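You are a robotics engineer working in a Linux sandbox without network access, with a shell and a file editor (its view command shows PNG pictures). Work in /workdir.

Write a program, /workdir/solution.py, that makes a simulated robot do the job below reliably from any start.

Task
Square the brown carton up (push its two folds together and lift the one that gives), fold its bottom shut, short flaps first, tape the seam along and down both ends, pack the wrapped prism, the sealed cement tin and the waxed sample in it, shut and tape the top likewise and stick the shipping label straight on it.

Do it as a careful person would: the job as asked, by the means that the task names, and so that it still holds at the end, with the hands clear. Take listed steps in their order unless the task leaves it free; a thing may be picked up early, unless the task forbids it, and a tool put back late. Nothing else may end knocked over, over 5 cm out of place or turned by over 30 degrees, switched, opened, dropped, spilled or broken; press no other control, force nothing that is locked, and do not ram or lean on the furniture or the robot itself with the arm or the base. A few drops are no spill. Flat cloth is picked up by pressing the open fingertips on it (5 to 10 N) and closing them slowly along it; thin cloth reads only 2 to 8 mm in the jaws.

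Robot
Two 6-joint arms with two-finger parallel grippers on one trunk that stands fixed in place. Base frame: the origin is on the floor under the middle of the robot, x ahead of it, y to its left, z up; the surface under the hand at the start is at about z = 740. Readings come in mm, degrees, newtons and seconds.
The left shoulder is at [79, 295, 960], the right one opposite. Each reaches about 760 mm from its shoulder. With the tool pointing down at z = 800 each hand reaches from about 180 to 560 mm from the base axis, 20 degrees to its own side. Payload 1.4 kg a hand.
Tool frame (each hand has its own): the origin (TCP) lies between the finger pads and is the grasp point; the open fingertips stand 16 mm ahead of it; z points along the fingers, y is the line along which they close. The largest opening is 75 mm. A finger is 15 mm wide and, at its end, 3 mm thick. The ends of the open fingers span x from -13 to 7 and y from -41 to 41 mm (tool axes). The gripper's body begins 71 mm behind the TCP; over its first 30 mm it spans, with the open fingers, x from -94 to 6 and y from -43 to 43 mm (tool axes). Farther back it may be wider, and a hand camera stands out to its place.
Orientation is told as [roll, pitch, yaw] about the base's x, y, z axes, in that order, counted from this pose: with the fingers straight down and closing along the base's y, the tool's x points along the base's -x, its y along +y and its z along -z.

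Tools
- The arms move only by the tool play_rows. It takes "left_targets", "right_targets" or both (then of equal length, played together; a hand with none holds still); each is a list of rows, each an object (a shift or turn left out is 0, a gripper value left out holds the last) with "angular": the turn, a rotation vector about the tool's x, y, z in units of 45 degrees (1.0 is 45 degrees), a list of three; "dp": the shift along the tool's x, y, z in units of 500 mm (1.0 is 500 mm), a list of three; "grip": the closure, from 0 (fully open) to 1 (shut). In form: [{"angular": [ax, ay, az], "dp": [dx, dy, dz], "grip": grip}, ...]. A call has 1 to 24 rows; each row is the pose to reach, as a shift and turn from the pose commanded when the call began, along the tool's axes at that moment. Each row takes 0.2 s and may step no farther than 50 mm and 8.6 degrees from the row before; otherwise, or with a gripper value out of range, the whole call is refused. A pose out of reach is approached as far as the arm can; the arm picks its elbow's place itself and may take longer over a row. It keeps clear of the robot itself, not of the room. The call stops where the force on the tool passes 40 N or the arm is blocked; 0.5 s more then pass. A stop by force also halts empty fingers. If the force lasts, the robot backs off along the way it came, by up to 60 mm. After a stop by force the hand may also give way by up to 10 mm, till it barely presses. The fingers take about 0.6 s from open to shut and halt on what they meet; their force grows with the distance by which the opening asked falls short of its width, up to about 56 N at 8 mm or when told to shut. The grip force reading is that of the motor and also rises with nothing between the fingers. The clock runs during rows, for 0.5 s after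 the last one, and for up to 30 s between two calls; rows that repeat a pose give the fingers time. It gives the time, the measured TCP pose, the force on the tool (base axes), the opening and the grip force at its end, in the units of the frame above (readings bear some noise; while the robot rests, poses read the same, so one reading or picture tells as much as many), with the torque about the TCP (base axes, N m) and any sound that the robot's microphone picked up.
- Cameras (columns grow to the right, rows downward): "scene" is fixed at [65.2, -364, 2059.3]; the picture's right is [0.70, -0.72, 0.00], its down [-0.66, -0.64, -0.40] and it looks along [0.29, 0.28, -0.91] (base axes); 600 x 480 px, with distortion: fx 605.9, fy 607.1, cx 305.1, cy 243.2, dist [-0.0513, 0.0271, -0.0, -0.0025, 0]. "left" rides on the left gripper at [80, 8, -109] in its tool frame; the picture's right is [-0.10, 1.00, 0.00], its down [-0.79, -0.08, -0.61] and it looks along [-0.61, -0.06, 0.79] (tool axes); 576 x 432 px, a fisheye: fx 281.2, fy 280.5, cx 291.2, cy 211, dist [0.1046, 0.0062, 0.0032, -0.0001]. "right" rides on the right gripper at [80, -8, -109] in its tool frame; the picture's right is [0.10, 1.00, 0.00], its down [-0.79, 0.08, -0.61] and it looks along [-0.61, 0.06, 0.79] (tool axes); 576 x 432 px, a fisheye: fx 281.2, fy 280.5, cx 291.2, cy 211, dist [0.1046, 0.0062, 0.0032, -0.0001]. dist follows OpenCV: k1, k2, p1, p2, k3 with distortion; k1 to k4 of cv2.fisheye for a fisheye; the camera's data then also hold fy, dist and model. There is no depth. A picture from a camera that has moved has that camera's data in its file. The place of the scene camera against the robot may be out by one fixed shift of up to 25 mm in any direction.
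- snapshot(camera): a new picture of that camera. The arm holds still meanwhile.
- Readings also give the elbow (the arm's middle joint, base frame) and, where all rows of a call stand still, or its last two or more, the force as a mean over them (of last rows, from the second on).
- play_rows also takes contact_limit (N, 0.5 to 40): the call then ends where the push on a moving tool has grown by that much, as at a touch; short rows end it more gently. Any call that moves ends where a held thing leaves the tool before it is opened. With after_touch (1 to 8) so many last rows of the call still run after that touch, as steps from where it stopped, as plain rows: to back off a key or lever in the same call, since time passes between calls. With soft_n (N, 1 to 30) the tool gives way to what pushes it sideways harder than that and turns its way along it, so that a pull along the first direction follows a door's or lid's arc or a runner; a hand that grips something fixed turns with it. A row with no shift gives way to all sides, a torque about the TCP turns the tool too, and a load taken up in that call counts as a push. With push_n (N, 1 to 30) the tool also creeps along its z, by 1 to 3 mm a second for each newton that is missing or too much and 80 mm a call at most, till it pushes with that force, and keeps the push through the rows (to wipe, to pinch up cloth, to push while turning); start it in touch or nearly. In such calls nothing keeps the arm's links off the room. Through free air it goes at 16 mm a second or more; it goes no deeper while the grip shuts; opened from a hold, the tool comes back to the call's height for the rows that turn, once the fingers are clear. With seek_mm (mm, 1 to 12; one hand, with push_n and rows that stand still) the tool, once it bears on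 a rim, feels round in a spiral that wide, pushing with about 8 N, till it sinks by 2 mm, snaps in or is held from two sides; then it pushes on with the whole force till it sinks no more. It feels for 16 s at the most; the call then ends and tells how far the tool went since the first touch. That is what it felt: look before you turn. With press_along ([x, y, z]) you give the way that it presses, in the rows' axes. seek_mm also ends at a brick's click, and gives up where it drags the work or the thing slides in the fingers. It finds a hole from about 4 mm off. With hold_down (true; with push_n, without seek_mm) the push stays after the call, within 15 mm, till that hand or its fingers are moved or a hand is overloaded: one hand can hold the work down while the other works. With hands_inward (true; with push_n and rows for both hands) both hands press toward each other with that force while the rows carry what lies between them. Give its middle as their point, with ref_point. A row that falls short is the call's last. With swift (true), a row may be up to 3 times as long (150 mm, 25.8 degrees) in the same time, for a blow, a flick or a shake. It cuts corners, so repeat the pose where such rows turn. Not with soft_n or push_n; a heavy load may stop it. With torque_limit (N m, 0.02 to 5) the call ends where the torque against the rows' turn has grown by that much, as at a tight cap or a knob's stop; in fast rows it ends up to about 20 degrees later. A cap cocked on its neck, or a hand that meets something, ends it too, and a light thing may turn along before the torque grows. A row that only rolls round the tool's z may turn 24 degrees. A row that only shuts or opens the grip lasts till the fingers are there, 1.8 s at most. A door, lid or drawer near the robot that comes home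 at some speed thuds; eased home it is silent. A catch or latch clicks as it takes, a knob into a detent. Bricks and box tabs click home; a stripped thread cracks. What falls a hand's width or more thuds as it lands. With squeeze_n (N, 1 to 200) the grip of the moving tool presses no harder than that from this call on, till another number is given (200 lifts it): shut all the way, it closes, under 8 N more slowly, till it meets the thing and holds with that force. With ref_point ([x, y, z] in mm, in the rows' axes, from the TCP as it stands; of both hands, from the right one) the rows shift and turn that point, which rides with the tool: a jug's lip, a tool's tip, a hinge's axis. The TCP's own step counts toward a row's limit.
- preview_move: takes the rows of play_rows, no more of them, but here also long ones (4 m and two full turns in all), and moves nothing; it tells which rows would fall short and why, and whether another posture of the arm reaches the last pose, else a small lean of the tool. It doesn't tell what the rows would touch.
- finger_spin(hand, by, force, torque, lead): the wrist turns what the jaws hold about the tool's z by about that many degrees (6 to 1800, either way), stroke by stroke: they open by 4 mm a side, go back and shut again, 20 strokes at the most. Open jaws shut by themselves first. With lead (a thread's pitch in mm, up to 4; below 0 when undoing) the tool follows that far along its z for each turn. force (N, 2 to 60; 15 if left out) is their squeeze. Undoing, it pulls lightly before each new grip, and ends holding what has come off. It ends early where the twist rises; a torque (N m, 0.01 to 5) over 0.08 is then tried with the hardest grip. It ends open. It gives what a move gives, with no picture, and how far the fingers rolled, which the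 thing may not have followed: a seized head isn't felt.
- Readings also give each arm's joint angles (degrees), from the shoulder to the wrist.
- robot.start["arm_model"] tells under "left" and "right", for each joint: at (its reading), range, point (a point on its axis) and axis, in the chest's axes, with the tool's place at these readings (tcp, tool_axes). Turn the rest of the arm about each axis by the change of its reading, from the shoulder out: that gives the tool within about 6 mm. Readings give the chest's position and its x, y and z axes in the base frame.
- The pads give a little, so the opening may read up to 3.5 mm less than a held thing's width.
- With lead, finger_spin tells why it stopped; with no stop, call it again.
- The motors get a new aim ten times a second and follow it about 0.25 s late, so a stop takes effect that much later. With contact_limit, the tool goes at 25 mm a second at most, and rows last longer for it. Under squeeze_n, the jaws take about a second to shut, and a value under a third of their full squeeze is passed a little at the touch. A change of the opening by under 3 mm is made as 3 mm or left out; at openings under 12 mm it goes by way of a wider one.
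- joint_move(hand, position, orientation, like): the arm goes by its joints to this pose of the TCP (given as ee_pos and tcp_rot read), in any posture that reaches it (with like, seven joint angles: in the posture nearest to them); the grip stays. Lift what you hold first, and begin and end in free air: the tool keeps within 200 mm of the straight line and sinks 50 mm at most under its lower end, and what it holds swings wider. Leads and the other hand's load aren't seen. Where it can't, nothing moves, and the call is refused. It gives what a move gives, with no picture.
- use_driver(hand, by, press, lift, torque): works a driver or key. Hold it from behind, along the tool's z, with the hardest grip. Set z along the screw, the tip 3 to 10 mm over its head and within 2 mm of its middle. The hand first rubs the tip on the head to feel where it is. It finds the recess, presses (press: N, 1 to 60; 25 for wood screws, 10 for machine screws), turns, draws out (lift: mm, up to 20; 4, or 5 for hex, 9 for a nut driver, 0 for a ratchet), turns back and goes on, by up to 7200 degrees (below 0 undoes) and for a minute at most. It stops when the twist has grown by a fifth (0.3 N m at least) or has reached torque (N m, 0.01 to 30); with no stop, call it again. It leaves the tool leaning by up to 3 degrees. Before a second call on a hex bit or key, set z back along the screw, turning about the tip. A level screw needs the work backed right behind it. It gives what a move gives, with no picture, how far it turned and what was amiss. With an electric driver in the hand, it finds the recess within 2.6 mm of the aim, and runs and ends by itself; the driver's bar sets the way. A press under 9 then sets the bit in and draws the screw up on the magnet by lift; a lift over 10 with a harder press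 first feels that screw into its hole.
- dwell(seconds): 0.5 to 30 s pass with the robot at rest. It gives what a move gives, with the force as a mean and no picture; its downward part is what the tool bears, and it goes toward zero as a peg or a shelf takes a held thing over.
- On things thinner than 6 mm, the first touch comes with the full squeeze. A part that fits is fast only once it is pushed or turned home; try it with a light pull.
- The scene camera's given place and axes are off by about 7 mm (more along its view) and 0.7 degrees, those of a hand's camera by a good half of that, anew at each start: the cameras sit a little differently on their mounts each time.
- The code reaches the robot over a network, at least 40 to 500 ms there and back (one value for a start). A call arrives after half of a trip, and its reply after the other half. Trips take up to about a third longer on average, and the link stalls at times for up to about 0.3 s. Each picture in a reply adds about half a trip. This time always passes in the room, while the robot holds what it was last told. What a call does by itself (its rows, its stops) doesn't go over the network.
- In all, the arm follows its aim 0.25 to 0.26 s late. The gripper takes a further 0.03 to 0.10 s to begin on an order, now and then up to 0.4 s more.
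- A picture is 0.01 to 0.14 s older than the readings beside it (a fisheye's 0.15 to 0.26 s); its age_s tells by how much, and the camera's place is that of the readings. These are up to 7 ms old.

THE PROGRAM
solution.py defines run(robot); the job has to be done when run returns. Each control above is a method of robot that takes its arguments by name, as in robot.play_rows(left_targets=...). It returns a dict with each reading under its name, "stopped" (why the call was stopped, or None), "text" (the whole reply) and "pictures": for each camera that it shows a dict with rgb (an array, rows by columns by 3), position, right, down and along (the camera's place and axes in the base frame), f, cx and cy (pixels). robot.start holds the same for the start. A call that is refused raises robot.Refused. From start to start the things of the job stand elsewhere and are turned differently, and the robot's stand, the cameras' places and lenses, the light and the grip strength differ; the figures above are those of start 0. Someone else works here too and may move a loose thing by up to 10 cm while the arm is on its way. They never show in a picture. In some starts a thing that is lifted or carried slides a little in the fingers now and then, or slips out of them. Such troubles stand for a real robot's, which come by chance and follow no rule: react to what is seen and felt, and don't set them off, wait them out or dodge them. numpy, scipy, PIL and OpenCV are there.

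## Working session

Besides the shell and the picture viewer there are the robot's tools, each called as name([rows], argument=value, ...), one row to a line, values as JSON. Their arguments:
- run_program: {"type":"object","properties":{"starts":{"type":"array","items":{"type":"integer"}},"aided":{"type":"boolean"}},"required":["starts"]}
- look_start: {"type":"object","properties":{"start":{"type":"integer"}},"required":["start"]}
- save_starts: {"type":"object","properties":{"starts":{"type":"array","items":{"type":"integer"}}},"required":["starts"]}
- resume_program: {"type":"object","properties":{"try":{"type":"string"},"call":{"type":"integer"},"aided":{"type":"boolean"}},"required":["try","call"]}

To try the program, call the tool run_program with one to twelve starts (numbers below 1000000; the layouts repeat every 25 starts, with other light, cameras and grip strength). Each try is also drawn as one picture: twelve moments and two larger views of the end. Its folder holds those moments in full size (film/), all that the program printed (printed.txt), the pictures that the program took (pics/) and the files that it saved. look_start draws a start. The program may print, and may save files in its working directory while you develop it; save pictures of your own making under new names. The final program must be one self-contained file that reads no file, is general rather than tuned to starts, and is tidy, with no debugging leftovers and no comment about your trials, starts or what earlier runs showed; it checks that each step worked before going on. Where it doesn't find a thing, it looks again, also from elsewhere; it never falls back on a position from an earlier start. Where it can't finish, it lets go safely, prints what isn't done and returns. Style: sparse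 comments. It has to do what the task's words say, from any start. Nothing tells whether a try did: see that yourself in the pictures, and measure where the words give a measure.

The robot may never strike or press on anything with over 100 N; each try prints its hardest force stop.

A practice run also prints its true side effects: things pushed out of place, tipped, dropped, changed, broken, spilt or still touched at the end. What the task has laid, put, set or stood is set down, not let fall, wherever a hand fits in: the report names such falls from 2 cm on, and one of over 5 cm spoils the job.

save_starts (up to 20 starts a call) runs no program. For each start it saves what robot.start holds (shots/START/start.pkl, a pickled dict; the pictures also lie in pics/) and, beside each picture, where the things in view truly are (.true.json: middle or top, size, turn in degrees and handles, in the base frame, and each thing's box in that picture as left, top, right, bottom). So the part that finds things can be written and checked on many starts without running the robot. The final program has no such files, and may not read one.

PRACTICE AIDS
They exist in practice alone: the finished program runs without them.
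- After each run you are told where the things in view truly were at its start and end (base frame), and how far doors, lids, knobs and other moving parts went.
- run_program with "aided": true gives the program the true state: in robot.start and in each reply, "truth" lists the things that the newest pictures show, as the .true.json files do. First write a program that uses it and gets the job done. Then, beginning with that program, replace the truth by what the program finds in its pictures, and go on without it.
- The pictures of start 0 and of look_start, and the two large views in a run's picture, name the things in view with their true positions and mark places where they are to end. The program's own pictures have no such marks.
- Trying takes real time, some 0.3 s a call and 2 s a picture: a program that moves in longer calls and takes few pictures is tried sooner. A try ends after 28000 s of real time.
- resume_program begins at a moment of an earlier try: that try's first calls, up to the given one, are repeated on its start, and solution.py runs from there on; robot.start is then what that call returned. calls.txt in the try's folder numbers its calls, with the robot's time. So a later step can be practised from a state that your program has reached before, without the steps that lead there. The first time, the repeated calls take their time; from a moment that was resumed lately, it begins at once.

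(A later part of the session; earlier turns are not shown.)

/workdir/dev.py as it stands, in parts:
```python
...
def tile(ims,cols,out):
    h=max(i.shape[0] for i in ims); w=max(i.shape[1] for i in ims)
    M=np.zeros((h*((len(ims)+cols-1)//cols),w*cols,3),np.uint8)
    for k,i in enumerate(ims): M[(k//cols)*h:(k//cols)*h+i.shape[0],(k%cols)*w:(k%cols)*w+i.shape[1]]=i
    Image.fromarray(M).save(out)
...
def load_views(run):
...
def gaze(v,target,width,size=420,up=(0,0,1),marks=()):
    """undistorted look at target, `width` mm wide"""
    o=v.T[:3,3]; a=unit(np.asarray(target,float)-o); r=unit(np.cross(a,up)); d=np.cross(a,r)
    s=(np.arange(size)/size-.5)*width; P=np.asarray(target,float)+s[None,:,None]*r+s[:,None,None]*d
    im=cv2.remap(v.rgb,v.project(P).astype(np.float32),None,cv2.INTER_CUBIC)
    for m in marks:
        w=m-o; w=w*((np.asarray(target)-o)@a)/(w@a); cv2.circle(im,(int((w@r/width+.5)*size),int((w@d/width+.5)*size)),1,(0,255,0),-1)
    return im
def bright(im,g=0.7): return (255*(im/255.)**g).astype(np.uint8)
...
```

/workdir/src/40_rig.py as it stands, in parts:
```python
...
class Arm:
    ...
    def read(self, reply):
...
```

```bash
cd /workdir && cat src/72_pack.py src/74_label.py src/80_job.py; cat exp/lib.py | head -120
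```

```text
FLOOR = -LID + 2 * CARD + 0.5


@functools.lru_cache(maxsize=None)
def stowages(hand, item, tin_end):
    """Ways (cost, tilt, hand's pose, item's pose) to set the prism by the far wall, the tin at one end and the sample beside it."""
    tool, dice, found = hand_balls(hand, item.width + 5), np.random.default_rng(0), []
    near = [Box(pose(side * (HALF - CARD + 200)), (-200, -200, -200), (200, 200, RIM)) for side in SIDES]
    near += [Box(pose(), (-110, 28, -60), (110, 75, FLOOR + 40)), Box(pose(), (tin_end * 35, -75, -60), (tin_end * 110, 75, FLOOR + 40))][:item.slot]
    side, leans = (-1, [-9, -4, 3]) if item.slot else (1, [20])
    for tilt, lean, end in itertools.product(item.tilts, leans, (1, -1)):
        def cost(v):
            x, y, yaw = v
            T = pose((end * x, side * y, FLOOR + item.width / 2 * abs(sind(lean)) + 20 * cosd(lean)), rz(yaw) @ rx(side * lean) @ rz(90 - 90 * end))
            P, rest = T @ item.grasp(tilt), pose((end * x, side * (y + lean / 3), FLOOR + 20), rz(yaw))
            tight = min(room(moved(P, tool), near), room(moved(T, item.balls), near) - 2, tin_end * end * x - 52 if item.slot == 1 else 99)
            return max(0, 10 - tight) ** 2 / 3, tilt, P, rest

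        x = np.interp(tilt, (-35, -20, 0, 15, 25), (-60, -38, -6, 18, 45))
        found.append(search(dice, cost, (x, 18 + lean, 0), (8, 4, 6), 150) if item.slot else search(dice, cost, (x, 41, 0), (6, 0, 2), 20))
    return [way for way in found if way[0] < 25]


def way_in(B, P):
    """The hand's poses from above the carton down to P."""
    entry = shifted(P, vec(0, -0.8 * apply(P, (0, 0, -45))[1], 0))
    return [B @ T for T in (shifted(entry, UP * 195), shifted(entry, UP * 75), shifted(P, UP * 50), P)]


def stow_for(rig, hand, item, B, things, picks):
    """The best way into the carton; picks gives the cost of taking the item at each tilt."""
    arm, near, options = rig.arm[hand], flap_plates(B, 1), []
    for cost, tilt, P, rest in stowages(hand, item, rig.tin_end):
        tight = room(arm_balls(hand, ik(hand, B @ P)[0]), near)
        options.append((cost + picks.get(tilt, 0) + max(0, 12 - tight) ** 2 / 4, way_in(B, P), (tilt, P, rest)))
    return choose(rig, hand, [option for option in options if option[0] < 200], things, item.width)


def packing_cost(rig, B, things):
    hand, around, waiting = rig.packer, things + rig.carton.body(B), [item for item in rig.items if not item.packed]
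    return total_of(lambda: sum(stow_for(rig, hand, item, B, things, {})[0] for item in waiting),
                    lambda: sum(min(8, hold_for(rig, hand, item, item.grasps(item.tilts, [0]), item.T, things=around)[0]) for item in waiting))


def pack_for(rig, item, T, spare=()):
    """The best way for an item from the pose T into the carton, if need be once those to spare have been moved."""
    def plan(hand):
        picks = {tilt: hold_for(rig, hand, item, item.grasps([tilt], [0]), T, things=rig.things(item, *spare)) for tilt in item.tilts}
        cost, way = stow_for(rig, hand, item, rig.carton.T, rig.things(rig.carton, item), {tilt: pick[0] for tilt, pick in picks.items()})
        return cost, way and (hand, picks[way[0]][1], *way[1:])

    return cheapest(map(plan, HANDS))


def lay_ready(rig, item):
    """Where an item cannot be taken in a way that fits into the carton, lays it where it can."""
    here, others = pack_for(rig, item, item.T)[0], [other for other in rig.items if other is not item]
    if here > 40:
        there, goal = item_place(rig, item, lambda T: pack_for(rig, item, T, others)[0], others)
        log("   ready", item.name, round(min(here, 999)), goal is not None and where(goal), round(min(there, 999)))  # dev
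        if there + 10 < here:
            make_room(rig, [rig.carton.T], Balls(moved(goal, item.balls + (0, 0, 0, 30))), but=item)
            if there + 10 < pack_for(rig, item, item.T)[0]:
                shift_item(rig, item, goal)


def pack(rig):
    """Packs the next item."""
    carton, item = rig.carton, next(item for item in rig.items if not item.packed)
    if carton.T[2, 2] < 0.9 or pack_for(rig, item, item.T)[0] > 40:
        position(rig, packing_cost, [PACKING_PLACE[rig.packer]], carrying, 50)
    lay_ready(rig, item)
    cost, way = pack_for(rig, item, item.T)
    if not way:
        rig.packer = rig.other(rig.packer).hand
    require(way, f"no way to pack the {item.name}")
    hand, grasp, P, rest = way
    log("pack", item.name, hand, round(cost), ints(rest[:2, 3]))  # dev
    arm, way = rig.arm[hand], way_in(carton.T, P)
    take(rig, hand, item, grasp)
    rig.go(hand, from_above(arm.goal)[0], mm=12)
    rig.travel(hand, way[0], rig.things(), speed=0.7)
    rig.watch()
    rig.trim(hand)
    rig.go(hand, way[1], way[2], mm=15)
    rig.go(hand, way[3], mm=7, rest=2)
    trace(rig, f"down {ints((arm.now - arm.goal)[:3, 3])}")  # dev
    require((arm.now - arm.goal)[2, 3] < 16, f"the {item.name} does not go down into the carton")
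    arm.hold(None)
    item.loose = True
    rig.grip(hand, item.width + 9)
    rig.go(hand, way[3] @ pose((0, 0, -25)), shifted(way[3] @ pose((0, 0, -25)), UP * 175), mm=12)
    rig.look_inside(item, [rig.look(hand)])
    dev_found(rig, item, 1, carton.T @ rest, "in")  # dev
    require(item.packed, f"the {item.name} is not in the carton")
    rig.review()


LAYING = ((-36, 110), (-32, 78), (-34, 66), (-40, 54), (-47, 42))
LEAVING = (-80, 45)


def label_grasp(yaw, flip):
    return place((0, 8, 0), rz(yaw) @ axes((0, 1, 0), y=(0, 0, flip)), (-3, 0, 8))


def peeling(feeder, grasp, pitch):
    """The hand's poses as it comes to the label's free end, takes it, and pulls it off."""
    P = feeder @ pose((0, -30, 0), rx(-pitch)) @ pose((0, -26, 0)) @ grasp
    return [shifted(P, feeder[:3, :3] @ off) for off in ((0, -45, 0), (0, 0, 0), (0, -25, 20), (0, -55, 70))]


def laying(S, grasp, x, z):
    return S @ pose((x, 0, z), rz(-90) @ rx(-20)) @ grasp


def label_places(B):
    """Poses for the label: lengthwise on a long flap, x toward the end that is laid first."""
    return [B @ pose((0, y, LID), rz(turn)) for y, turn in itertools.product((-24, 24), (0, 180))]


def lay_for(rig, hand, grasps, B, things):
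    """The best place for the label, grasp on it, and axes of the other hand, which presses it on."""
    body, dice, plans = [carton_body(B, LID, LID)], rig.dice(), []
    for S in label_places(B):
        def options(h):
            if h == hand:
                return [(cost, [laying(S, way[0], *at) for at in (LAYING[0], LAYING[-1], LEAVING)], way) for cost, way in grasps]
            return [(25 * (1 + R[2, 2]), [(tip_on(apply(S, at), R, -UP), body) for at in ((85, 0, 50), (42, 0, 0), (-42, 0, 0))], R)
                    for R in (leaning(dice, -UP, 38) for _ in range(60))]

        cost, ways = choose_pair(rig, options, things)
        plans.append((cost, ways and (S, ways[hand], ways[rig.other(hand).hand])))
    return cheapest(plans)


def label_for(rig, B, things):
    plans = []
    for hand in HANDS:
        ways = [(abs(yaw) / 8 + pitch / 8, (label_grasp(yaw, flip), pitch)) for yaw in range(-60, 61, 12) for flip in (1, -1) for pitch in (0, 14, 26)]
        options = [(cost, peeling(rig.feeder.T, *way), way) for cost, way in ways]
        around = rig.things(rig.feeder, rig.carton) + [carton_body(B, LID, LID)]
        grasps = [found[:2] for found in rank(rig, hand, options, around, 36, 30)]
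        cost, way = lay_for(rig, hand, grasps, B, things) if grasps else NO_PLAN
        plans.append((cost, way and (hand, way[1])))
    return cheapest(plans)


def label_cost(rig, B, things):
    return label_for(rig, B, things)[0]


def take_label(rig):
    position(rig, label_cost, [(480, -90, -60)], dragging, 30)
    way = label_for(rig, rig.carton.T, rig.things(rig.carton))[1]
    require(way, "the label is out of reach")
    hand, (grasp, pitch) = way
    rig.travel(hand, peeling(rig.feeder.T, grasp, pitch)[0], rig.things(), opening=30 + pitch / 2)
    rig.watch()
    rig.trim(hand)
    rig.look(hand); log("label", hand, grasp[:3, 2], grasp[2, 1], pitch)  # dev
    poses = peeling(rig.feeder.T, grasp, pitch)
    rig.go(hand, poses[1], mm=8)
    rig.grip(hand, 0)
    log("   opening", rig.arm[hand].opening)  # dev
    require(0.15 < rig.arm[hand].opening < 3, "the label is not in the jaws")
    rig.arm[hand].hold(rig.label, grasp)
    rig.label.grasp = grasp
    rig.feeder.empty()
    rig.go(hand, *poses[2:], mm=5)


def stick_label(rig):
    """One hand lays the label's far end on the lid, the other presses it on and wipes it down."""
    arm = next(arm for arm in rig.arm.values() if arm.held)
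    hand, other = arm.hand, rig.other(arm.hand).hand
    arm.hold(rig.label)
    way = lay_for(rig, hand, [(0, [rig.label.grasp])], rig.carton.T, rig.things(rig.carton))[1]
    arm.hold(rig.label, rig.label.grasp)
    require(way, "the lid is out of reach")
    S, (grasp,), R = way

    def tip(x, z=0.0):
        return tip_on(apply(S, (x, 0, z)), R, -UP)

    def press(x):
        rig.go(other, tip(x, 30))
        rig.go(other, tip(x), mm=6)
        rig.run({other: [tip(x)] * 2}, push={other: [-UP * 4, -UP * 7]}, rest=3)

    rig.travel(hand, laying(S, grasp, *LAYING[0]), rig.things(), speed=0.6)
    rig.watch(other)
    arm.hold(rig.label)
    rig.travel(other, tip(85, 50), rig.things(), opening=0)
    rig.trim(hand)
    rig.look(hand)  # dev
    rig.go(hand, *[laying(S, grasp, *at) for at in LAYING[1:]], mm=4)
    trace(rig, "laid"); rig.look(other)  # dev
    press(42)
    arm.hold(None)
    rig.grip(hand, 10)
    rig.go(hand, laying(S, grasp, *LEAVING), mm=5)
    rig.park(hand)
    for x in (14, -14, -42):
        rig.go(other, tip(x + 28), tip(x + 28, 35), mm=12)
        press(x)
        rig.look(other)  # dev
    rig.go(other, tip(-42), tip(-42, 50))


def labelled(rig):
    views, B = rig.review(), rig.carton.T
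    score, T = likeliest(track(rig.label, views[:1], S) for S in label_places(B)[::2])
    log("   label", round(score, 2), T is not None and off(rig.label, T, B), "true", off(rig.label, true_pose(rig.label, DEV["truth"]), true_pose(rig.carton, DEV["truth"])))  # dev
    return score > 0.45 and abs(wrap(heading(T) - heading(B), 180)) < 10 and (np.abs(apply(inv(B), T[:3, 3]))[:2] < (55, 40)).all()


def label(rig):
    if rig.label.grasp is None:
        take_label(rig)
    if any(arm.held for arm in rig.arm.values()):
        stick_label(rig)
    require(labelled(rig), "the label is not straight on the lid")


STEPS = [("measuring the arms", Cell.calibrate), ("finding the things", Cell.survey), ("squaring the carton", square),
         ("folding the short bottom flaps", fold_short), ("folding the long bottom flaps", fold_long), ("taping the bottom", tape),
         ("turning the carton over", tip_over), ("packing the prism", pack), ("packing the tin", pack),
         ("packing the sample", pack), ("folding the short top flaps", fold_short), ("folding the long top flaps", fold_long),
         ("taping the top", tape), ("putting the tape gun back", return_gun), ("sticking the label on", label)]


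def withdraw(rig, hand):
    """Takes a hand out of the work; what it carries goes back on the table."""
    arm = rig.arm[hand]
    thing = arm.held
    if thing and (arm.grasp is None or abs(arm.opening - thing.width) > 0.7 * thing.width):
        thing.loose = True
        arm.hold(None)
    if not arm.held:
        rig.grip(hand, min(75, arm.opening + 14))
    way = [arm.goal @ pose((0, 0, 0 if arm.held else -35))]
    while len(way) < 12 and room(arm.balls(arm.solve(way[-1])[0]), rig.things()) < 15 and arm.solve(shifted(way[-1], UP * 20))[1] > 0:
        way.append(shifted(way[-1], UP * 20))
    if room(arm.balls(), rig.things()) < 15:
        rig.go(hand, *way, mm=12)
    rig.resync(hand)
    if arm.held and thing is not rig.label:
        bring_over(rig, hand, thing.T)
        set_down(rig, hand, thing.T)


def let_go(rig):
    for h in HANDS:
        rig.resync(h)
    rig.run({h: [arm.q] for h, arm in rig.arm.items()})
    for h in HANDS:
        withdraw(rig, h)
    rig.park()


def attempt(rig, step):
    """Does a step, and after a setback looks at everything anew and tries again."""
    for again in range(6):
        try:
            if again:
                let_go(rig)
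                if rig.gun.home is not None:
                    rig.survey()
            step(rig)
            return True
        except (Trouble, rig.robot.Refused) as trouble:
            print("setback:", trouble)
            dev_trouble(rig, trouble)  # dev
            rig.setbacks += 1
    return False


def run(robot):
    rig = Cell(robot)
    for k, (_, step) in enumerate(STEPS):
        if not attempt(rig, step):
            attempt(rig, let_go)
            print("not done:", ", ".join(name for name, _ in STEPS[k:]))
            return
    print("done")
LOG=open('log.txt','w')
DEV={'n':0,'truth':{},'now':{},'clock':0,'views':[]}
def log(*a):
    print(*a,file=LOG); LOG.flush()
def dev_reply(rig,name,reply):
    DEV['n']+=1; DEV['clock']=reply.get('clock',DEV['clock']); DEV['last']=reply
    if name=='snapshot': DEV['now']={t['name']:t for t in reply.get('truth',[]) or []}; DEV['truth'].update(DEV['now'])
    else: DEV['truth']={}
def dev_view(rig,view):
    DEV['views'].append({**{k:x for k,x in vars(view).items() if k!='rgb'},'shares':{},'clear':(view.clear*255).astype(np.uint8),'n':DEV['n'],'truth':DEV['now'],'step':DEV['step'],'state':freeze(rig)})
def dev_reach(arm,path):
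    sp=[(arm.solve(p)[1],k) for k,p in enumerate(path) if np.ndim(p)==2]
    if sp and min(sp)[0]<-1: log('!! spare',arm.hand,round(min(sp)[0],1),ints(arm.solve(path[min(sp)[1]])[0]))
def dev_moved(rig,hands,r):
    extra=[l for l in r['text'].split('\n') if l and not l.startswith(('stops so','hardest press','left_','right_','clock','chest','left joints','right joints'))]
    if all(l.startswith('heard') for l in extra): print(*[l[7:] for l in extra],end=' '*len(extra),file=LOG)
    else: log('!!',DEV['n'],[l[:130] for l in extra])
def dev_found(rig,thing,score,T,note=''):
    P=true_pose(thing,DEV['truth']); o=off(thing,T,P)
    if note or score<.55 or (o!='?' and max(abs(int(x)) for x in o.split())>5): log('   ',note or 'saw',DEV['n'],thing.name,f'{score:.2f}',T is not None and where(T),'err',o)
def trace(rig,name=''):
    if DEV['aided']: rig.look('scene')
    B,th=truth_box(DEV['now']); P=true_pose(rig.carton,DEV['now'])
    log('  ',name,f"#{DEV['n']}",*([] if P is None else[f'th {th:.0f} off',ints((inv(rig.carton.T)@P)[:3,3]),'rot',ints(rotlog((inv(rig.carton.T)@P)[:3,:3])),flaps(DEV['now'])]))
def dev_trouble(rig,t):
    if isinstance(t,rig.robot.Refused): DEV['n']+=1
    log('TROUBLE',DEV['n'],t,[f.name for f in traceback.extract_tb(t.__traceback__)][1:-1])
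def run(robot):
    rig=Cell(robot); first=0; DEV['aided']='truth' in robot.start; DEV['step']=0
    if 'SAVED' in globals():
        x=thaw(rig,zlib.decompress(base64.b64decode(SAVED))); first,DEV['n']=x['k'],x['n']
        if 'left_ee_pos' in robot.start:
            for a in rig.arm.values(): a.read(robot.start)
    try:
        if 'main' in globals(): main(rig)
        else:
          for k,(name,step) in list(enumerate(STEPS))[first:]:
            open(f'mark{k}.pkl','wb').write(freeze(rig,k=k,n=DEV['n'])); DEV['step']=k
            log(f"== {k} {name} #{DEV['n']} t{DEV['clock']:.0f} cpu{time.process_time():.0f}",*([f"th {truth_box(DEV['truth'])[1]:.0f}",flaps(DEV['truth'])] if k>2 and DEV['aided'] else []))
            if k>LAST: break
            if not attempt(rig,step): log('FAILED',name); attempt(rig,let_go); break
          else: log('DONE',f"#{DEV['n']} t{DEV['clock']:.0f}")
    except Exception: log(traceback.format_exc()[-900:])
    open('views.z','wb').write(zlib.compress(pickle.dumps(DEV['views']),1))
```

```bash
cd /workdir && cat runs/109_start11/log.txt | cut -c1-200 | head -50; ls runs/109_start11; grep TAIL runs/109*/log.txt; cat dev.py | head -70
```

```text
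== 0 measuring the arms #0 t0 cpu0
misfit 0.31
== 1 finding the things #33 t56 cpu6
== 2 squaring the carton #38 t60 cpu7
position squaring_cost (558 -281 -115) here 999
   goal (436 -145 -84) 45
shift sealed cement tin left (537 -51 -90) to (551 280 -84) 5
    own 41 sealed cement tin 0.76 (539 -49 -90) err 0 -1 0 0
   took sealed cement tin 52.9
shift waxed sample right (637 -94 -90) to (496 70 -96) 5
    own 56 waxed sample 0.89 (639 -96 -90) err 2 -1 0 0
   took waxed sample 0.0
TROUBLE 59 the waxed sample is not in the jaws ['square', 'position', 'make_room', 'shift_item', 'take']
position squaring_cost (557 -281 -115) here 999
   goal (460 -146 -92) 40
position squaring_cost (461 -141 -92) here 26
shift wrapped prism left (563 98 -94) to (525 141 -131) 16
    own 82 wrapped prism 0.93 (566 95 -94) err 0 -3 0 0
   took wrapped prism 43.6
   pushed 37 #107 th 58 off -2 0 0 rot 0 0 -1 0 0 0 0/0 0 0 -
   swing 88 -9 -4 -6 #109 th 91 off 6 3 0 rot 0 0 -4 0 0 0 0/0 1 0 -
   swing 95 8 -5 -19 #111 th 95 off 7 2 0 rot 0 0 -4 0 0 0 0/0 2 0 -
thud    swing 147 8 -7 -14 #116 th 90 off -559 -195 0 rot 0 0 -175 - - - -/- - - -
   swing 88 -2 0 0 #119 th 90 off -559 -195 0 rot 0 0 -175 - - - -/- - - -
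    saw 124 carton 0.16 (586 -732 -109) err -1169 -244 0 158
    saw 127 carton 0.00 False err ?
    saw 127 carton 0.00 False err ?
    saw 131 carton 0.00 False err ?
    saw 131 carton 0.00 False err ?
    saw 135 carton 0.00 False err ?
    saw 135 carton 0.00 False err ?
    saw 140 carton 0.00 False err ?
    saw 140 carton 0.00 False err ?
    saw 143 carton 0.33 (521 -747 -44) err ?
    saw 143 carton 0.00 False err ?
TROUBLE 143 the carton is not to be found ['square', 'review', 'find_carton']
    saw 150 carton 0.05 (340 -108 -138) err ?
    saw 153 carton 0.00 False err ?
    saw 153 carton 0.00 False err ?
    saw 157 carton 0.00 False err ?
    saw 157 carton 0.00 False err ?
    saw 160 carton 0.00 False err ?
    saw 160 carton 0.00 False err ?
    saw 164 carton 0.00 False err ?
    saw 164 carton 0.00 False err ?
    saw 168 carton 0.00 False err ?
    saw 168 carton 0.00 False err ?
TROUBLE 168 the carton is not to be found ['survey', 'find_carton']
    saw 175 carton 0.15 (584 -730 -109) err ?
    saw 178 carton 0.05 (711 349 161) err ?
calls.txt
film
film.png
log.txt
mark0.pkl
mark1.pkl
mark2.pkl
pics
printed.txt
solution.py
views.z
runs/109_start15/log.txt:TAIL 60.0
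runs/109_start15/log.txt:TAIL 60.0
runs/109_start7/log.txt:TAIL 60.0
runs/109_start7/log.txt:TAIL 60.0
runs/109_start7/log.txt:TAIL 60.0
runs/109_start8/log.txt:TAIL 40.0
runs/109_start8/log.txt:TAIL 40.0
runs/109_start8/log.txt:TAIL 60.0
import pickle,json,glob,os,sys,time
DEV={}
def log(*a): print(*a)
def dev_reply(*a): pass
dev_view=dev_reach=dev_moved=dev_found=trace=dev_reply
for _f in sorted(glob.glob('/workdir/src/[1-8]*.py')): exec(compile(open(_f).read(),_f,'exec'))
exec(open('/workdir/exp/common.py').read())
from PIL import Image
np.set_printoptions(precision=1,suppress=True,linewidth=200)
def load_view(png):
    d=json.load(open(png[:-4]+'.json')); d['rgb']=np.array(Image.open(png).convert('RGB')); return View(d)
def start_truth(s):
    T={}
    for c in ['scene','left','right']:
        for t in json.load(open(f'/workdir/shots/{s}/pics/000_{c}.true.json'))['things']: T[t['name']]=t
    return T
def tile(ims,cols,out):
    h=max(i.shape[0] for i in ims); w=max(i.shape[1] for i in ims)
    M=np.zeros((h*((len(ims)+cols-1)//cols),w*cols,3),np.uint8)
    for k,i in enumerate(ims): M[(k//cols)*h:(k//cols)*h+i.shape[0],(k%cols)*w:(k%cols)*w+i.shape[1]]=i
    Image.fromarray(M).save(out)
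class FakeRobot:
    Refused=RuntimeError
    def __init__(s,n): s.start=pickle.load(open(f'/workdir/shots/{n}/start.pkl','rb'))
def load_views(run):
    out=[]
    if os.path.exists(f'/workdir/runs/{run}/views.z'):
        D=pickle.loads(zlib.decompress(open(f'/workdir/runs/{run}/views.z','rb').read())); F=sorted((f for f in glob.glob(f'/workdir/runs/{run}/pics/*.png')),key=lambda f:int(os.path.basename(f).split('_')[0]))[-len(D):]
        for d,f in zip(D,F):
            v=Lazy.__new__(Lazy); v.__dict__.update(d); v.file=f; v.clear=v.clear.astype(np.float32)/255; assert v.camera in f; out.append(v)
        return out
    for d in pickle.load(open(f'/workdir/runs/{run}/views.pkl','rb')):
        v=View.__new__(View); v.__dict__.update(d); out.append(v)
    return out
def gaze(v,target,width,size=420,up=(0,0,1),marks=()):
    """undistorted look at target, `width` mm wide"""
    o=v.T[:3,3]; a=unit(np.asarray(target,float)-o); r=unit(np.cross(a,up)); d=np.cross(a,r)
    s=(np.arange(size)/size-.5)*width; P=np.asarray(target,float)+s[None,:,None]*r+s[:,None,None]*d
    im=cv2.remap(v.rgb,v.project(P).astype(np.float32),None,cv2.INTER_CUBIC)
    for m in marks:
        w=m-o; w=w*((np.asarray(target)-o)@a)/(w@a); cv2.circle(im,(int((w@r/width+.5)*size),int((w@d/width+.5)*size)),1,(0,255,0),-1)
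    return im
def bright(im,g=0.7): return (255*(im/255.)**g).astype(np.uint8)
def last_run(): return sorted(os.listdir('/workdir/runs'),key=lambda r:int(r.split('_')[0]))[-1]
def prep(V,rig=None,tints=None):
    """gives old stored views their masks and tints"""
    rig=rig or Rig(FakeRobot(20))
    for v in V:
        v.shares={}
        if not hasattr(v,'clear'):
            T=v.T; B={h:a.bulk(v.joints[h],v.openings[h]).balls for h,a in rig.arm.items()}
            if v.camera!='scene': B[v.camera]=moved(T@inv(rig.arm[v.camera].at(v.joints[v.camera])@v.mount),B[v.camera])
            v.hide(np.vstack(list(B.values())))
    tints=tints or {c:table_tone([v for v in V if v.camera==c][:6]) for c in {v.camera for v in V}}
    for v in V: v.tints=tints
    return V
def draw(v,looks,reach=5,im=None,k=2):
    im=cv2.resize(v.rgb,None,fx=k,fy=k) if im is None else im
    for c,S in looks.items():
        w,n=silhouette(S,v.T[:3,3],8)
        if not len(w): continue
        p=w@np.vstack(S); sh,good,out=edges(v,c,p,n,reach)
        for q,s,g in zip(v.project(p),sh,good): cv2.circle(im,tuple(int(x) for x in np.clip((q+.5)*k,-9,9999)),1,(0,255,0) if g else (255,0,0) if s else (0,0,255),-1)
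    return im
class Lazy(View):
    def rgb(s): return np.array(Image.open(s.file).convert('RGB'))
def rig_of(v):
    rig=Cell(FakeRobot(20)); thaw(rig,v.state); return rig
```

```bash
cd /workdir && sed -n 104,120p runs/109_start11/calls.txt | cut -c1-260; ls runs/109_start11/film; grep -h -E "pushed|swing" runs/10[6-9]*/log.txt | cut -c1-80 | grep -E "swing (95|147)"; cat runs/109_start11/printed.txt | tail -5
```

```text
104 191.8 s play_rows
105 195.2 s play_rows
106 198.6 s play_rows
107 198.6 s snapshot
108 203.2 s play_rows
109 203.3 s snapshot
110 204.7 s play_rows
111 204.8 s snapshot
112 206.4 s play_rows
113 207.9 s play_rows
114 211.7 s play_rows
115 215.6 s play_rows
116 215.7 s snapshot
117 224.3 s dwell
118 228.2 s play_rows
119 228.3 s snapshot
120 229.7 s play_rows
00_0s.png
01_48s.png
02_103s.png
03_151s.png
04_199s.png
05_238s.png
06_298s.png
07_329s.png
08_363s.png
09_387s.png
10_425s.png
11_459s.png
   swing 95 -5 -3 -3 #93 th 101 off 1 -2 0 rot 0 0 -1 0 0 0 0/0 2 0 -
   swing 147 24 -8 22 #98 th 135 off 1 -2 0 rot 0 0 -1 0 0 0 0/0 - 0 0
   swing 95 -6 -3 -3 #79 th 102 off -1 -2 0 rot 0 0 -2 0 0 0 0/0 0 0 -
   swing 147 6 7 17 #84 th 135 off -35 4 0 rot 0 0 -2 0 - 0 0/0 0 0 0
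   swing 95 -4 1 -5 #93 th 101 off -2 1 0 rot 0 0 -1 0 0 0 0/0 2 0 -
   swing 147 26 -1 23 #98 th 135 off -2 2 0 rot 0 0 -1 0 0 0 0/0 1 - 0
   swing 95 -4 0 -4 #77 th 101 off -1 -2 0 rot 0 0 -1 0 0 0 0/0 1 - 0
   swing 147 16 8 24 #82 th 135 off -12 -1 0 rot 0 0 -1 0 0 0 0/0 1 - 0
   swing 95 -3 1 -3 #67 th 101 off -1 0 0 rot 0 0 0 0 0 0 0/0 3 - 0
   swing 147 27 -2 25 #72 th 135 off -1 0 0 rot 0 0 0 0 0 0 0/0 1 - 0
   swing 95 -8 2 -6 #99 th 102 off -3 3 0 rot 0 0 1 0 0 0 0/0 4 - 0
   swing 147 8 10 22 #104 th 135 off -20 3 0 rot 0 0 0 0 0 0 0/0 1 - 0
   swing 95 -3 0 -5 #111 th 100 off -1 2 0 rot 0 0 -2 0 0 0 0/0 1 0 -
   swing 147 8 4 24 #116 th 135 off -21 8 0 rot 0 0 -1 0 0 0 0/0 1 - 0
   swing 95 -4 1 -4 #67 th 102 off 2 1 0 rot 0 0 0 0 0 0 0/0 5 - 0
   swing 147 5 10 23 #72 th 135 off -24 2 0 rot 0 0 0 0 0 0 0/0 1 - 0
   swing 95 8 -5 -19 #111 th 95 off 7 2 0 rot 0 0 -4 0 0 0 0/0 2 0 -
thud    swing 147 8 -7 -14 #116 th 90 off -559 -195 0 rot 0 0 -175 - - - -/- - -
   swing 95 -3 2 -1 #112 th 101 off 0 2 0 rot 0 0 -1 0 0 0 0/0 2 - 0
   swing 147 19 2 28 #117 th 135 off -9 2 0 rot 0 0 -1 0 0 0 0/0 1 0 0
   swing 95 -6 0 -7 #85 th 101 off -1 0 0 rot 0 0 -2 0 0 0 0/0 0 - 0
   swing 147 24 -4 20 #90 th 135 off -1 0 0 rot 0 0 -1 0 0 0 0/0 0 - 0
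   swing 95 -3 -9 -3 #115 th 101 off 1 3 0 rot 0 0 2 0 0 0 0/0 5 - 0
   swing 147 27 -2 24 #120 th 135 off 1 4 0 rot 0 0 2 0 0 0 0/0 1 - 0
setback: the carton is not to be found
setback: the carton is not to be found
setback: the carton is not to be found
setback: the carton is not to be found
setback: the carton is not to be found
```

```bash
cd /workdir && cat > /tmp/a.py <<'E'
exec(open('/workdir/dev.py').read())
ims=[]
for run,ns in (('109_start11',(107,109,111,116)),):
    V=load_views(run)
    for v in V:
        if v.n in ns: ims.append(bright(gaze(v,(450,-120,800),520,420,up=(1,0,0))))
tile(ims,4,'/workdir/v/a.png')
E
./py.sh /tmp/a.py 2>&1 | tail -3; cat py.sh
```

```text
#!/bin/bash
cd /workdir; PYTHONPATH=$PYTHONPATH:/workdir OMP_NUM_THREADS=1 OPENBLAS_NUM_THREADS=1 python3 "$@"
```

View /workdir/v/a.png

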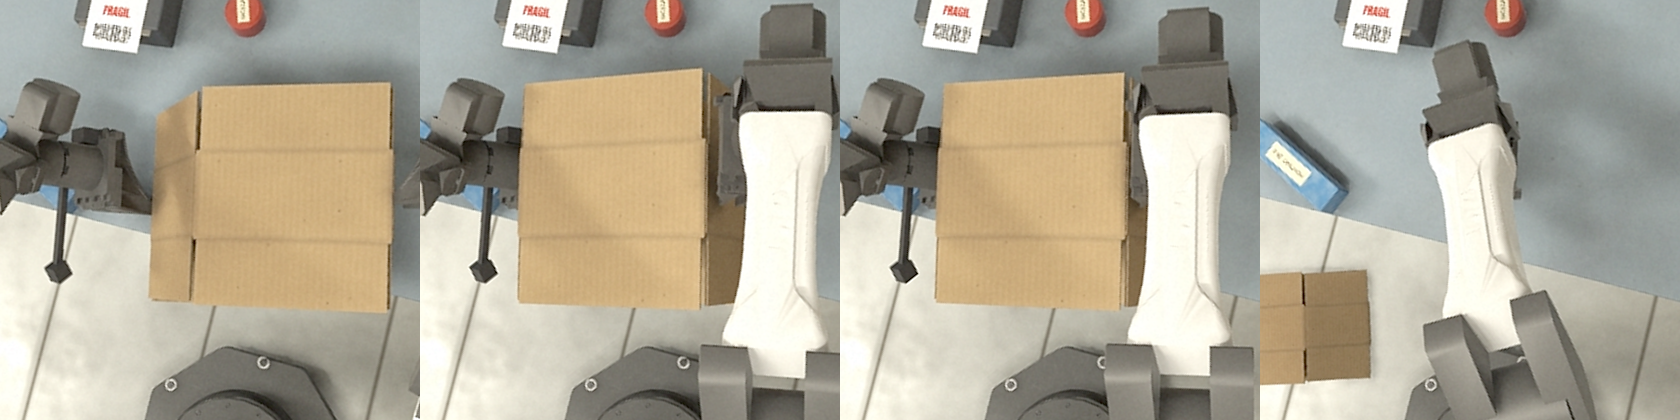

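```bash
cd /workdir; awk '/^== 3/,/^== 4/' runs/109_start15/log.txt | cut -c1-150; grep -E "MOVED" runs/109_start15/log.txt | cut -c1-120
```

```text
== 3 folding the short bottom flaps #125 t287 cpu27 th 92 0 0 0 0/0 1 - 0
position short_cost (407 -82 818 z->-175) here 999
   goal (422 -30 -82) 10
   stand left 35 -52 77 111 [ 0.7  0.  -0.7] 9
   raised #132 th 85 off -3 46 -67 rot -26 -8 -2 0 0 0 0/0 1 1 0
   stood #137 th 83 off -51 60 -16 rot 89 7 4 0 0 0 1/0 1 1 0
    saw 142 carton 0.00 False err ?
    saw 145 carton 0.35 (431 -12 -13) err -23 15 0 69
    saw 145 carton 0.47 (510 -48 -37) err 23 89 0 45
position short_cost (510 -48 -37) here 999
   goal (410 -38 -90) 6
TROUBLE 150 the flap is not in the jaws ['fold_short', 'position', 'move', 'take_flap']
    saw 159 carton 0.00 False err ?
    saw 162 carton 0.64 (379 -6 1) err -36 -35 0 83
    saw 162 label feeder 0.50 (600 132 -89) err -5 -1 0 1
    saw 162 waxed sample 0.41 (428 374 -90) err ?
    saw 165 sealed cement tin 0.48 (428 283 -84) err 3 1 0 0
position short_cost (379 -6 1) here 999
   goal (428 -48 -90) 6
TROUBLE 170 the flap is not in the jaws ['fold_short', 'position', 'move', 'take_flap']
    saw 178 carton 0.08 (324 -85 -162) err 35 -100 0 -80
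    saw 181 carton 0.62 (376 -6 1) err -37 -37 0 83
    saw 181 label feeder 0.49 (601 132 -89) err -5 0 0 1
    saw 181 waxed sample 0.41 (428 374 -90) err -1 0 0 0
    saw 184 sealed cement tin 0.48 (428 283 -84) err 3 1 0 0
position short_cost (376 -6 1) here 999
   goal (423 -48 -93) 6
TROUBLE 189 the flap is not in the jaws ['fold_short', 'position', 'move', 'take_flap']
    saw 197 carton 0.35 (446 -7 11) err -26 32 0 -87
    saw 200 carton 0.62 (377 -6 1) err -37 -37 0 83
    saw 200 label feeder 0.49 (601 132 -89) err -5 0 0 1
    saw 200 waxed sample 0.41 (428 374 -90) err ?
    saw 203 waxed sample 0.30 (536 -515 -90) err ?
    saw 203 waxed sample 0.00 False err ?
    saw 207 waxed sample 0.34 (537 -515 -90) err ?
    saw 207 waxed sample 0.30 (535 -514 -90) err ?
    saw 211 waxed sample 0.21 (644 -507 -90) err ?
    saw 211 waxed sample 0.00 False err ?
    saw 215 waxed sample 0.37 (537 -514 -90) err 474 757 0 0
    saw 215 waxed sample 0.00 False err ?
    saw 219 sealed cement tin 0.48 (428 283 -84) err 3 1 0 0
position short_cost (377 -6 1) here 999
   goal (434 -38 -90) 5
shift wrapped prism left (329 196 -61) to (326 314 -77) 1
    own 222 wrapped prism 0.91 (330 197 -60) err 1 1 0 0
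   took wrapped prism 39.9
TROUBLE 239 the flap is not in the jaws ['fold_short', 'position', 'move', 'take_flap']
    saw 247 carton 0.00 False err ?
    saw 250 carton 0.60 (377 -6 1) err -37 -37 0 83
    saw 250 label feeder 0.50 (601 132 -89) err -5 0 0 1
    saw 250 waxed sample 0.41 (429 374 -90) err ?
    saw 253 waxed sample 0.37 (537 -512 -90) err 472 756 0 0
    saw 253 waxed sample 0.00 False err ?
    saw 257 waxed sample 0.32 (538 -515 -90) err 474 759 0 0
    saw 257 waxed sample 0.37 (538 -516 -90) err 474 760 0 0
    saw 260 waxed sample 0.33 (535 -517 -90) err 476 759 0 0
    saw 260 waxed sample 0.53 (652 -506 -90) err 379 824 0 0
    saw 260 sealed cement tin 0.48 (428 283 -84) err 3 0 0 0
position short_cost (377 -6 1) here 999
   goal (435 -20 -90) 6
    MOVED 264 waxed sample 0.63 (618 -460 -90) err 377 767 0 0
TROUBLE 264 found elsewhere than expected: waxed sample ['fold_short', 'position', 'move', 'take_flap', 'watch']
    saw 273 carton 0.32 (445 -13 12) err -20 30 0 -86
    saw 276 carton 0.71 (419 -45 -81) err 8 0 0 1
    saw 276 label feeder 0.48 (601 131 -89) err -4 0 0 1
    saw 276 waxed sample 0.63 (618 -460 -90) err 377 767 0 0
    saw 276 sealed cement tin 0.48 (428 283 -84) err 3 1 0 0
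position short_cost (419 -45 -81) here 7
   in [7, 3] #289 th 88 off 1 1 0 rot 0 0 -2 139 139 -2 -2/0 1 0 -
    saw 296 carton 0.12 (293 -183 -75) err 121 -143 0 8
== 4 folding the long bottom flaps #299 t702 cpu99 th 88 84 84 -2 -2/- 1 0 2
    MOVED 264 waxed sample 0.63 (618 -460 -90) err 377 767 0 0
    MOVED 436 waxed sample 0.59 (525 -361 -90) err 387 631 0 0
```

```bash
cd /workdir && awk '/^== 12/,/^== 13/' runs/109_start8/log.txt | grep -E "gun -?[0-9]|tail|TROUBLE|TAIL" | cut -c1-130; echo; awk '/^== 5/,/^== 6/' runs/109_start8/log.txt | grep -E "tail|TROUBLE|TAIL|snap" | cut -c1-130; echo; grep -E "tail|TROUBLE|^== (5|12|14)" runs/109_start7/log.txt | cut -c1-130
```

```text
TAIL 60.0
    own 580 tape gun 0.79 (448 -606 38) err 6 -2 0 1
   took tape gun 21.8
rip    gun -126 -60 92 6 0 at -120 1 -64 F -7 -2 -5
snap, rip, rip    gun -98 19 90 0 0 at -93 1 14 F -3 -3 -4
rip, rip    gun -42 12 83 0 -7 at -41 4 7 F -3 -3 3
rip, rip, rip, rip    gun 90 12 42 0 -7 at 92 -1 9 F -3 2 2
   gun 128 -18 36 0 -1 at 128 0 -22 F 1 -1 -2
rip    gun 126 -20 36 -5 -1 at 117 7 -22 F 3 0 -2
snap, rip    gun 114 -60 36 -6 -1 at 90 14 -61 F 3 0 -3
snap    gun 114 -60 60 -4 -1 at 94 5 -56 F 4 -2 -4
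   gun 150 -60 60 0 0 at 150 -1 -58 F -2 3 -4
   tail 5 5 5 5 1 5 5 5 5 5
   tail 4 3 3 3 3 4 5 6 5 6

TAIL 40.0
snap    gun 122 -40 60 -4 -1 at 132 0 -46 F 6 2 -6
   tail 8 7 7 7 7 7 1 0 0 0
   tail 0 0 0 0 0 0 0 0 0
TROUBLE 295 the tape does not reach down an end ['tape2', 'tape']
TAIL 40.0
snap    gun 122 -40 60 -4 -1 at 119 4 -43 F 5 1 -6
   tail 7 7 2 0 0 0

== 5 taping the bottom #191 t389 cpu46 th 89 87 87 45 45/0 - 1 -
   tail 5 5 5 0 0
   tail 3 1 1 1 1 3 2 0 0 0
TROUBLE 266 the tape does not reach down an end ['tape2', 'tape']
   tail 6 6 6 0 0 0 0
   tail 1 -1 -1 0 0 2 2 1 0 0
== 12 taping the top #503 t1040 cpu78 th 90 - - 90 90/87 87 45 44
   tail 5 6 5 5 1 6 6 5 5
   tail 3 2 3 2 3 4 5 6 5 6
== 14 sticking the label on #570 t1177 cpu80 th 90 - - - -/90 90 90 90
TROUBLE 577 the label is not in the jaws ['label', 'take_label']
TROUBLE 592 the label is not in the jaws ['label', 'take_label']
TROUBLE 644 the label is not straight on the lid ['label']
TROUBLE 654 the label is not straight on the lid ['label']
TROUBLE 664 the label is not straight on the lid ['label']
TROUBLE 674 the label is not straight on the lid ['label']
```

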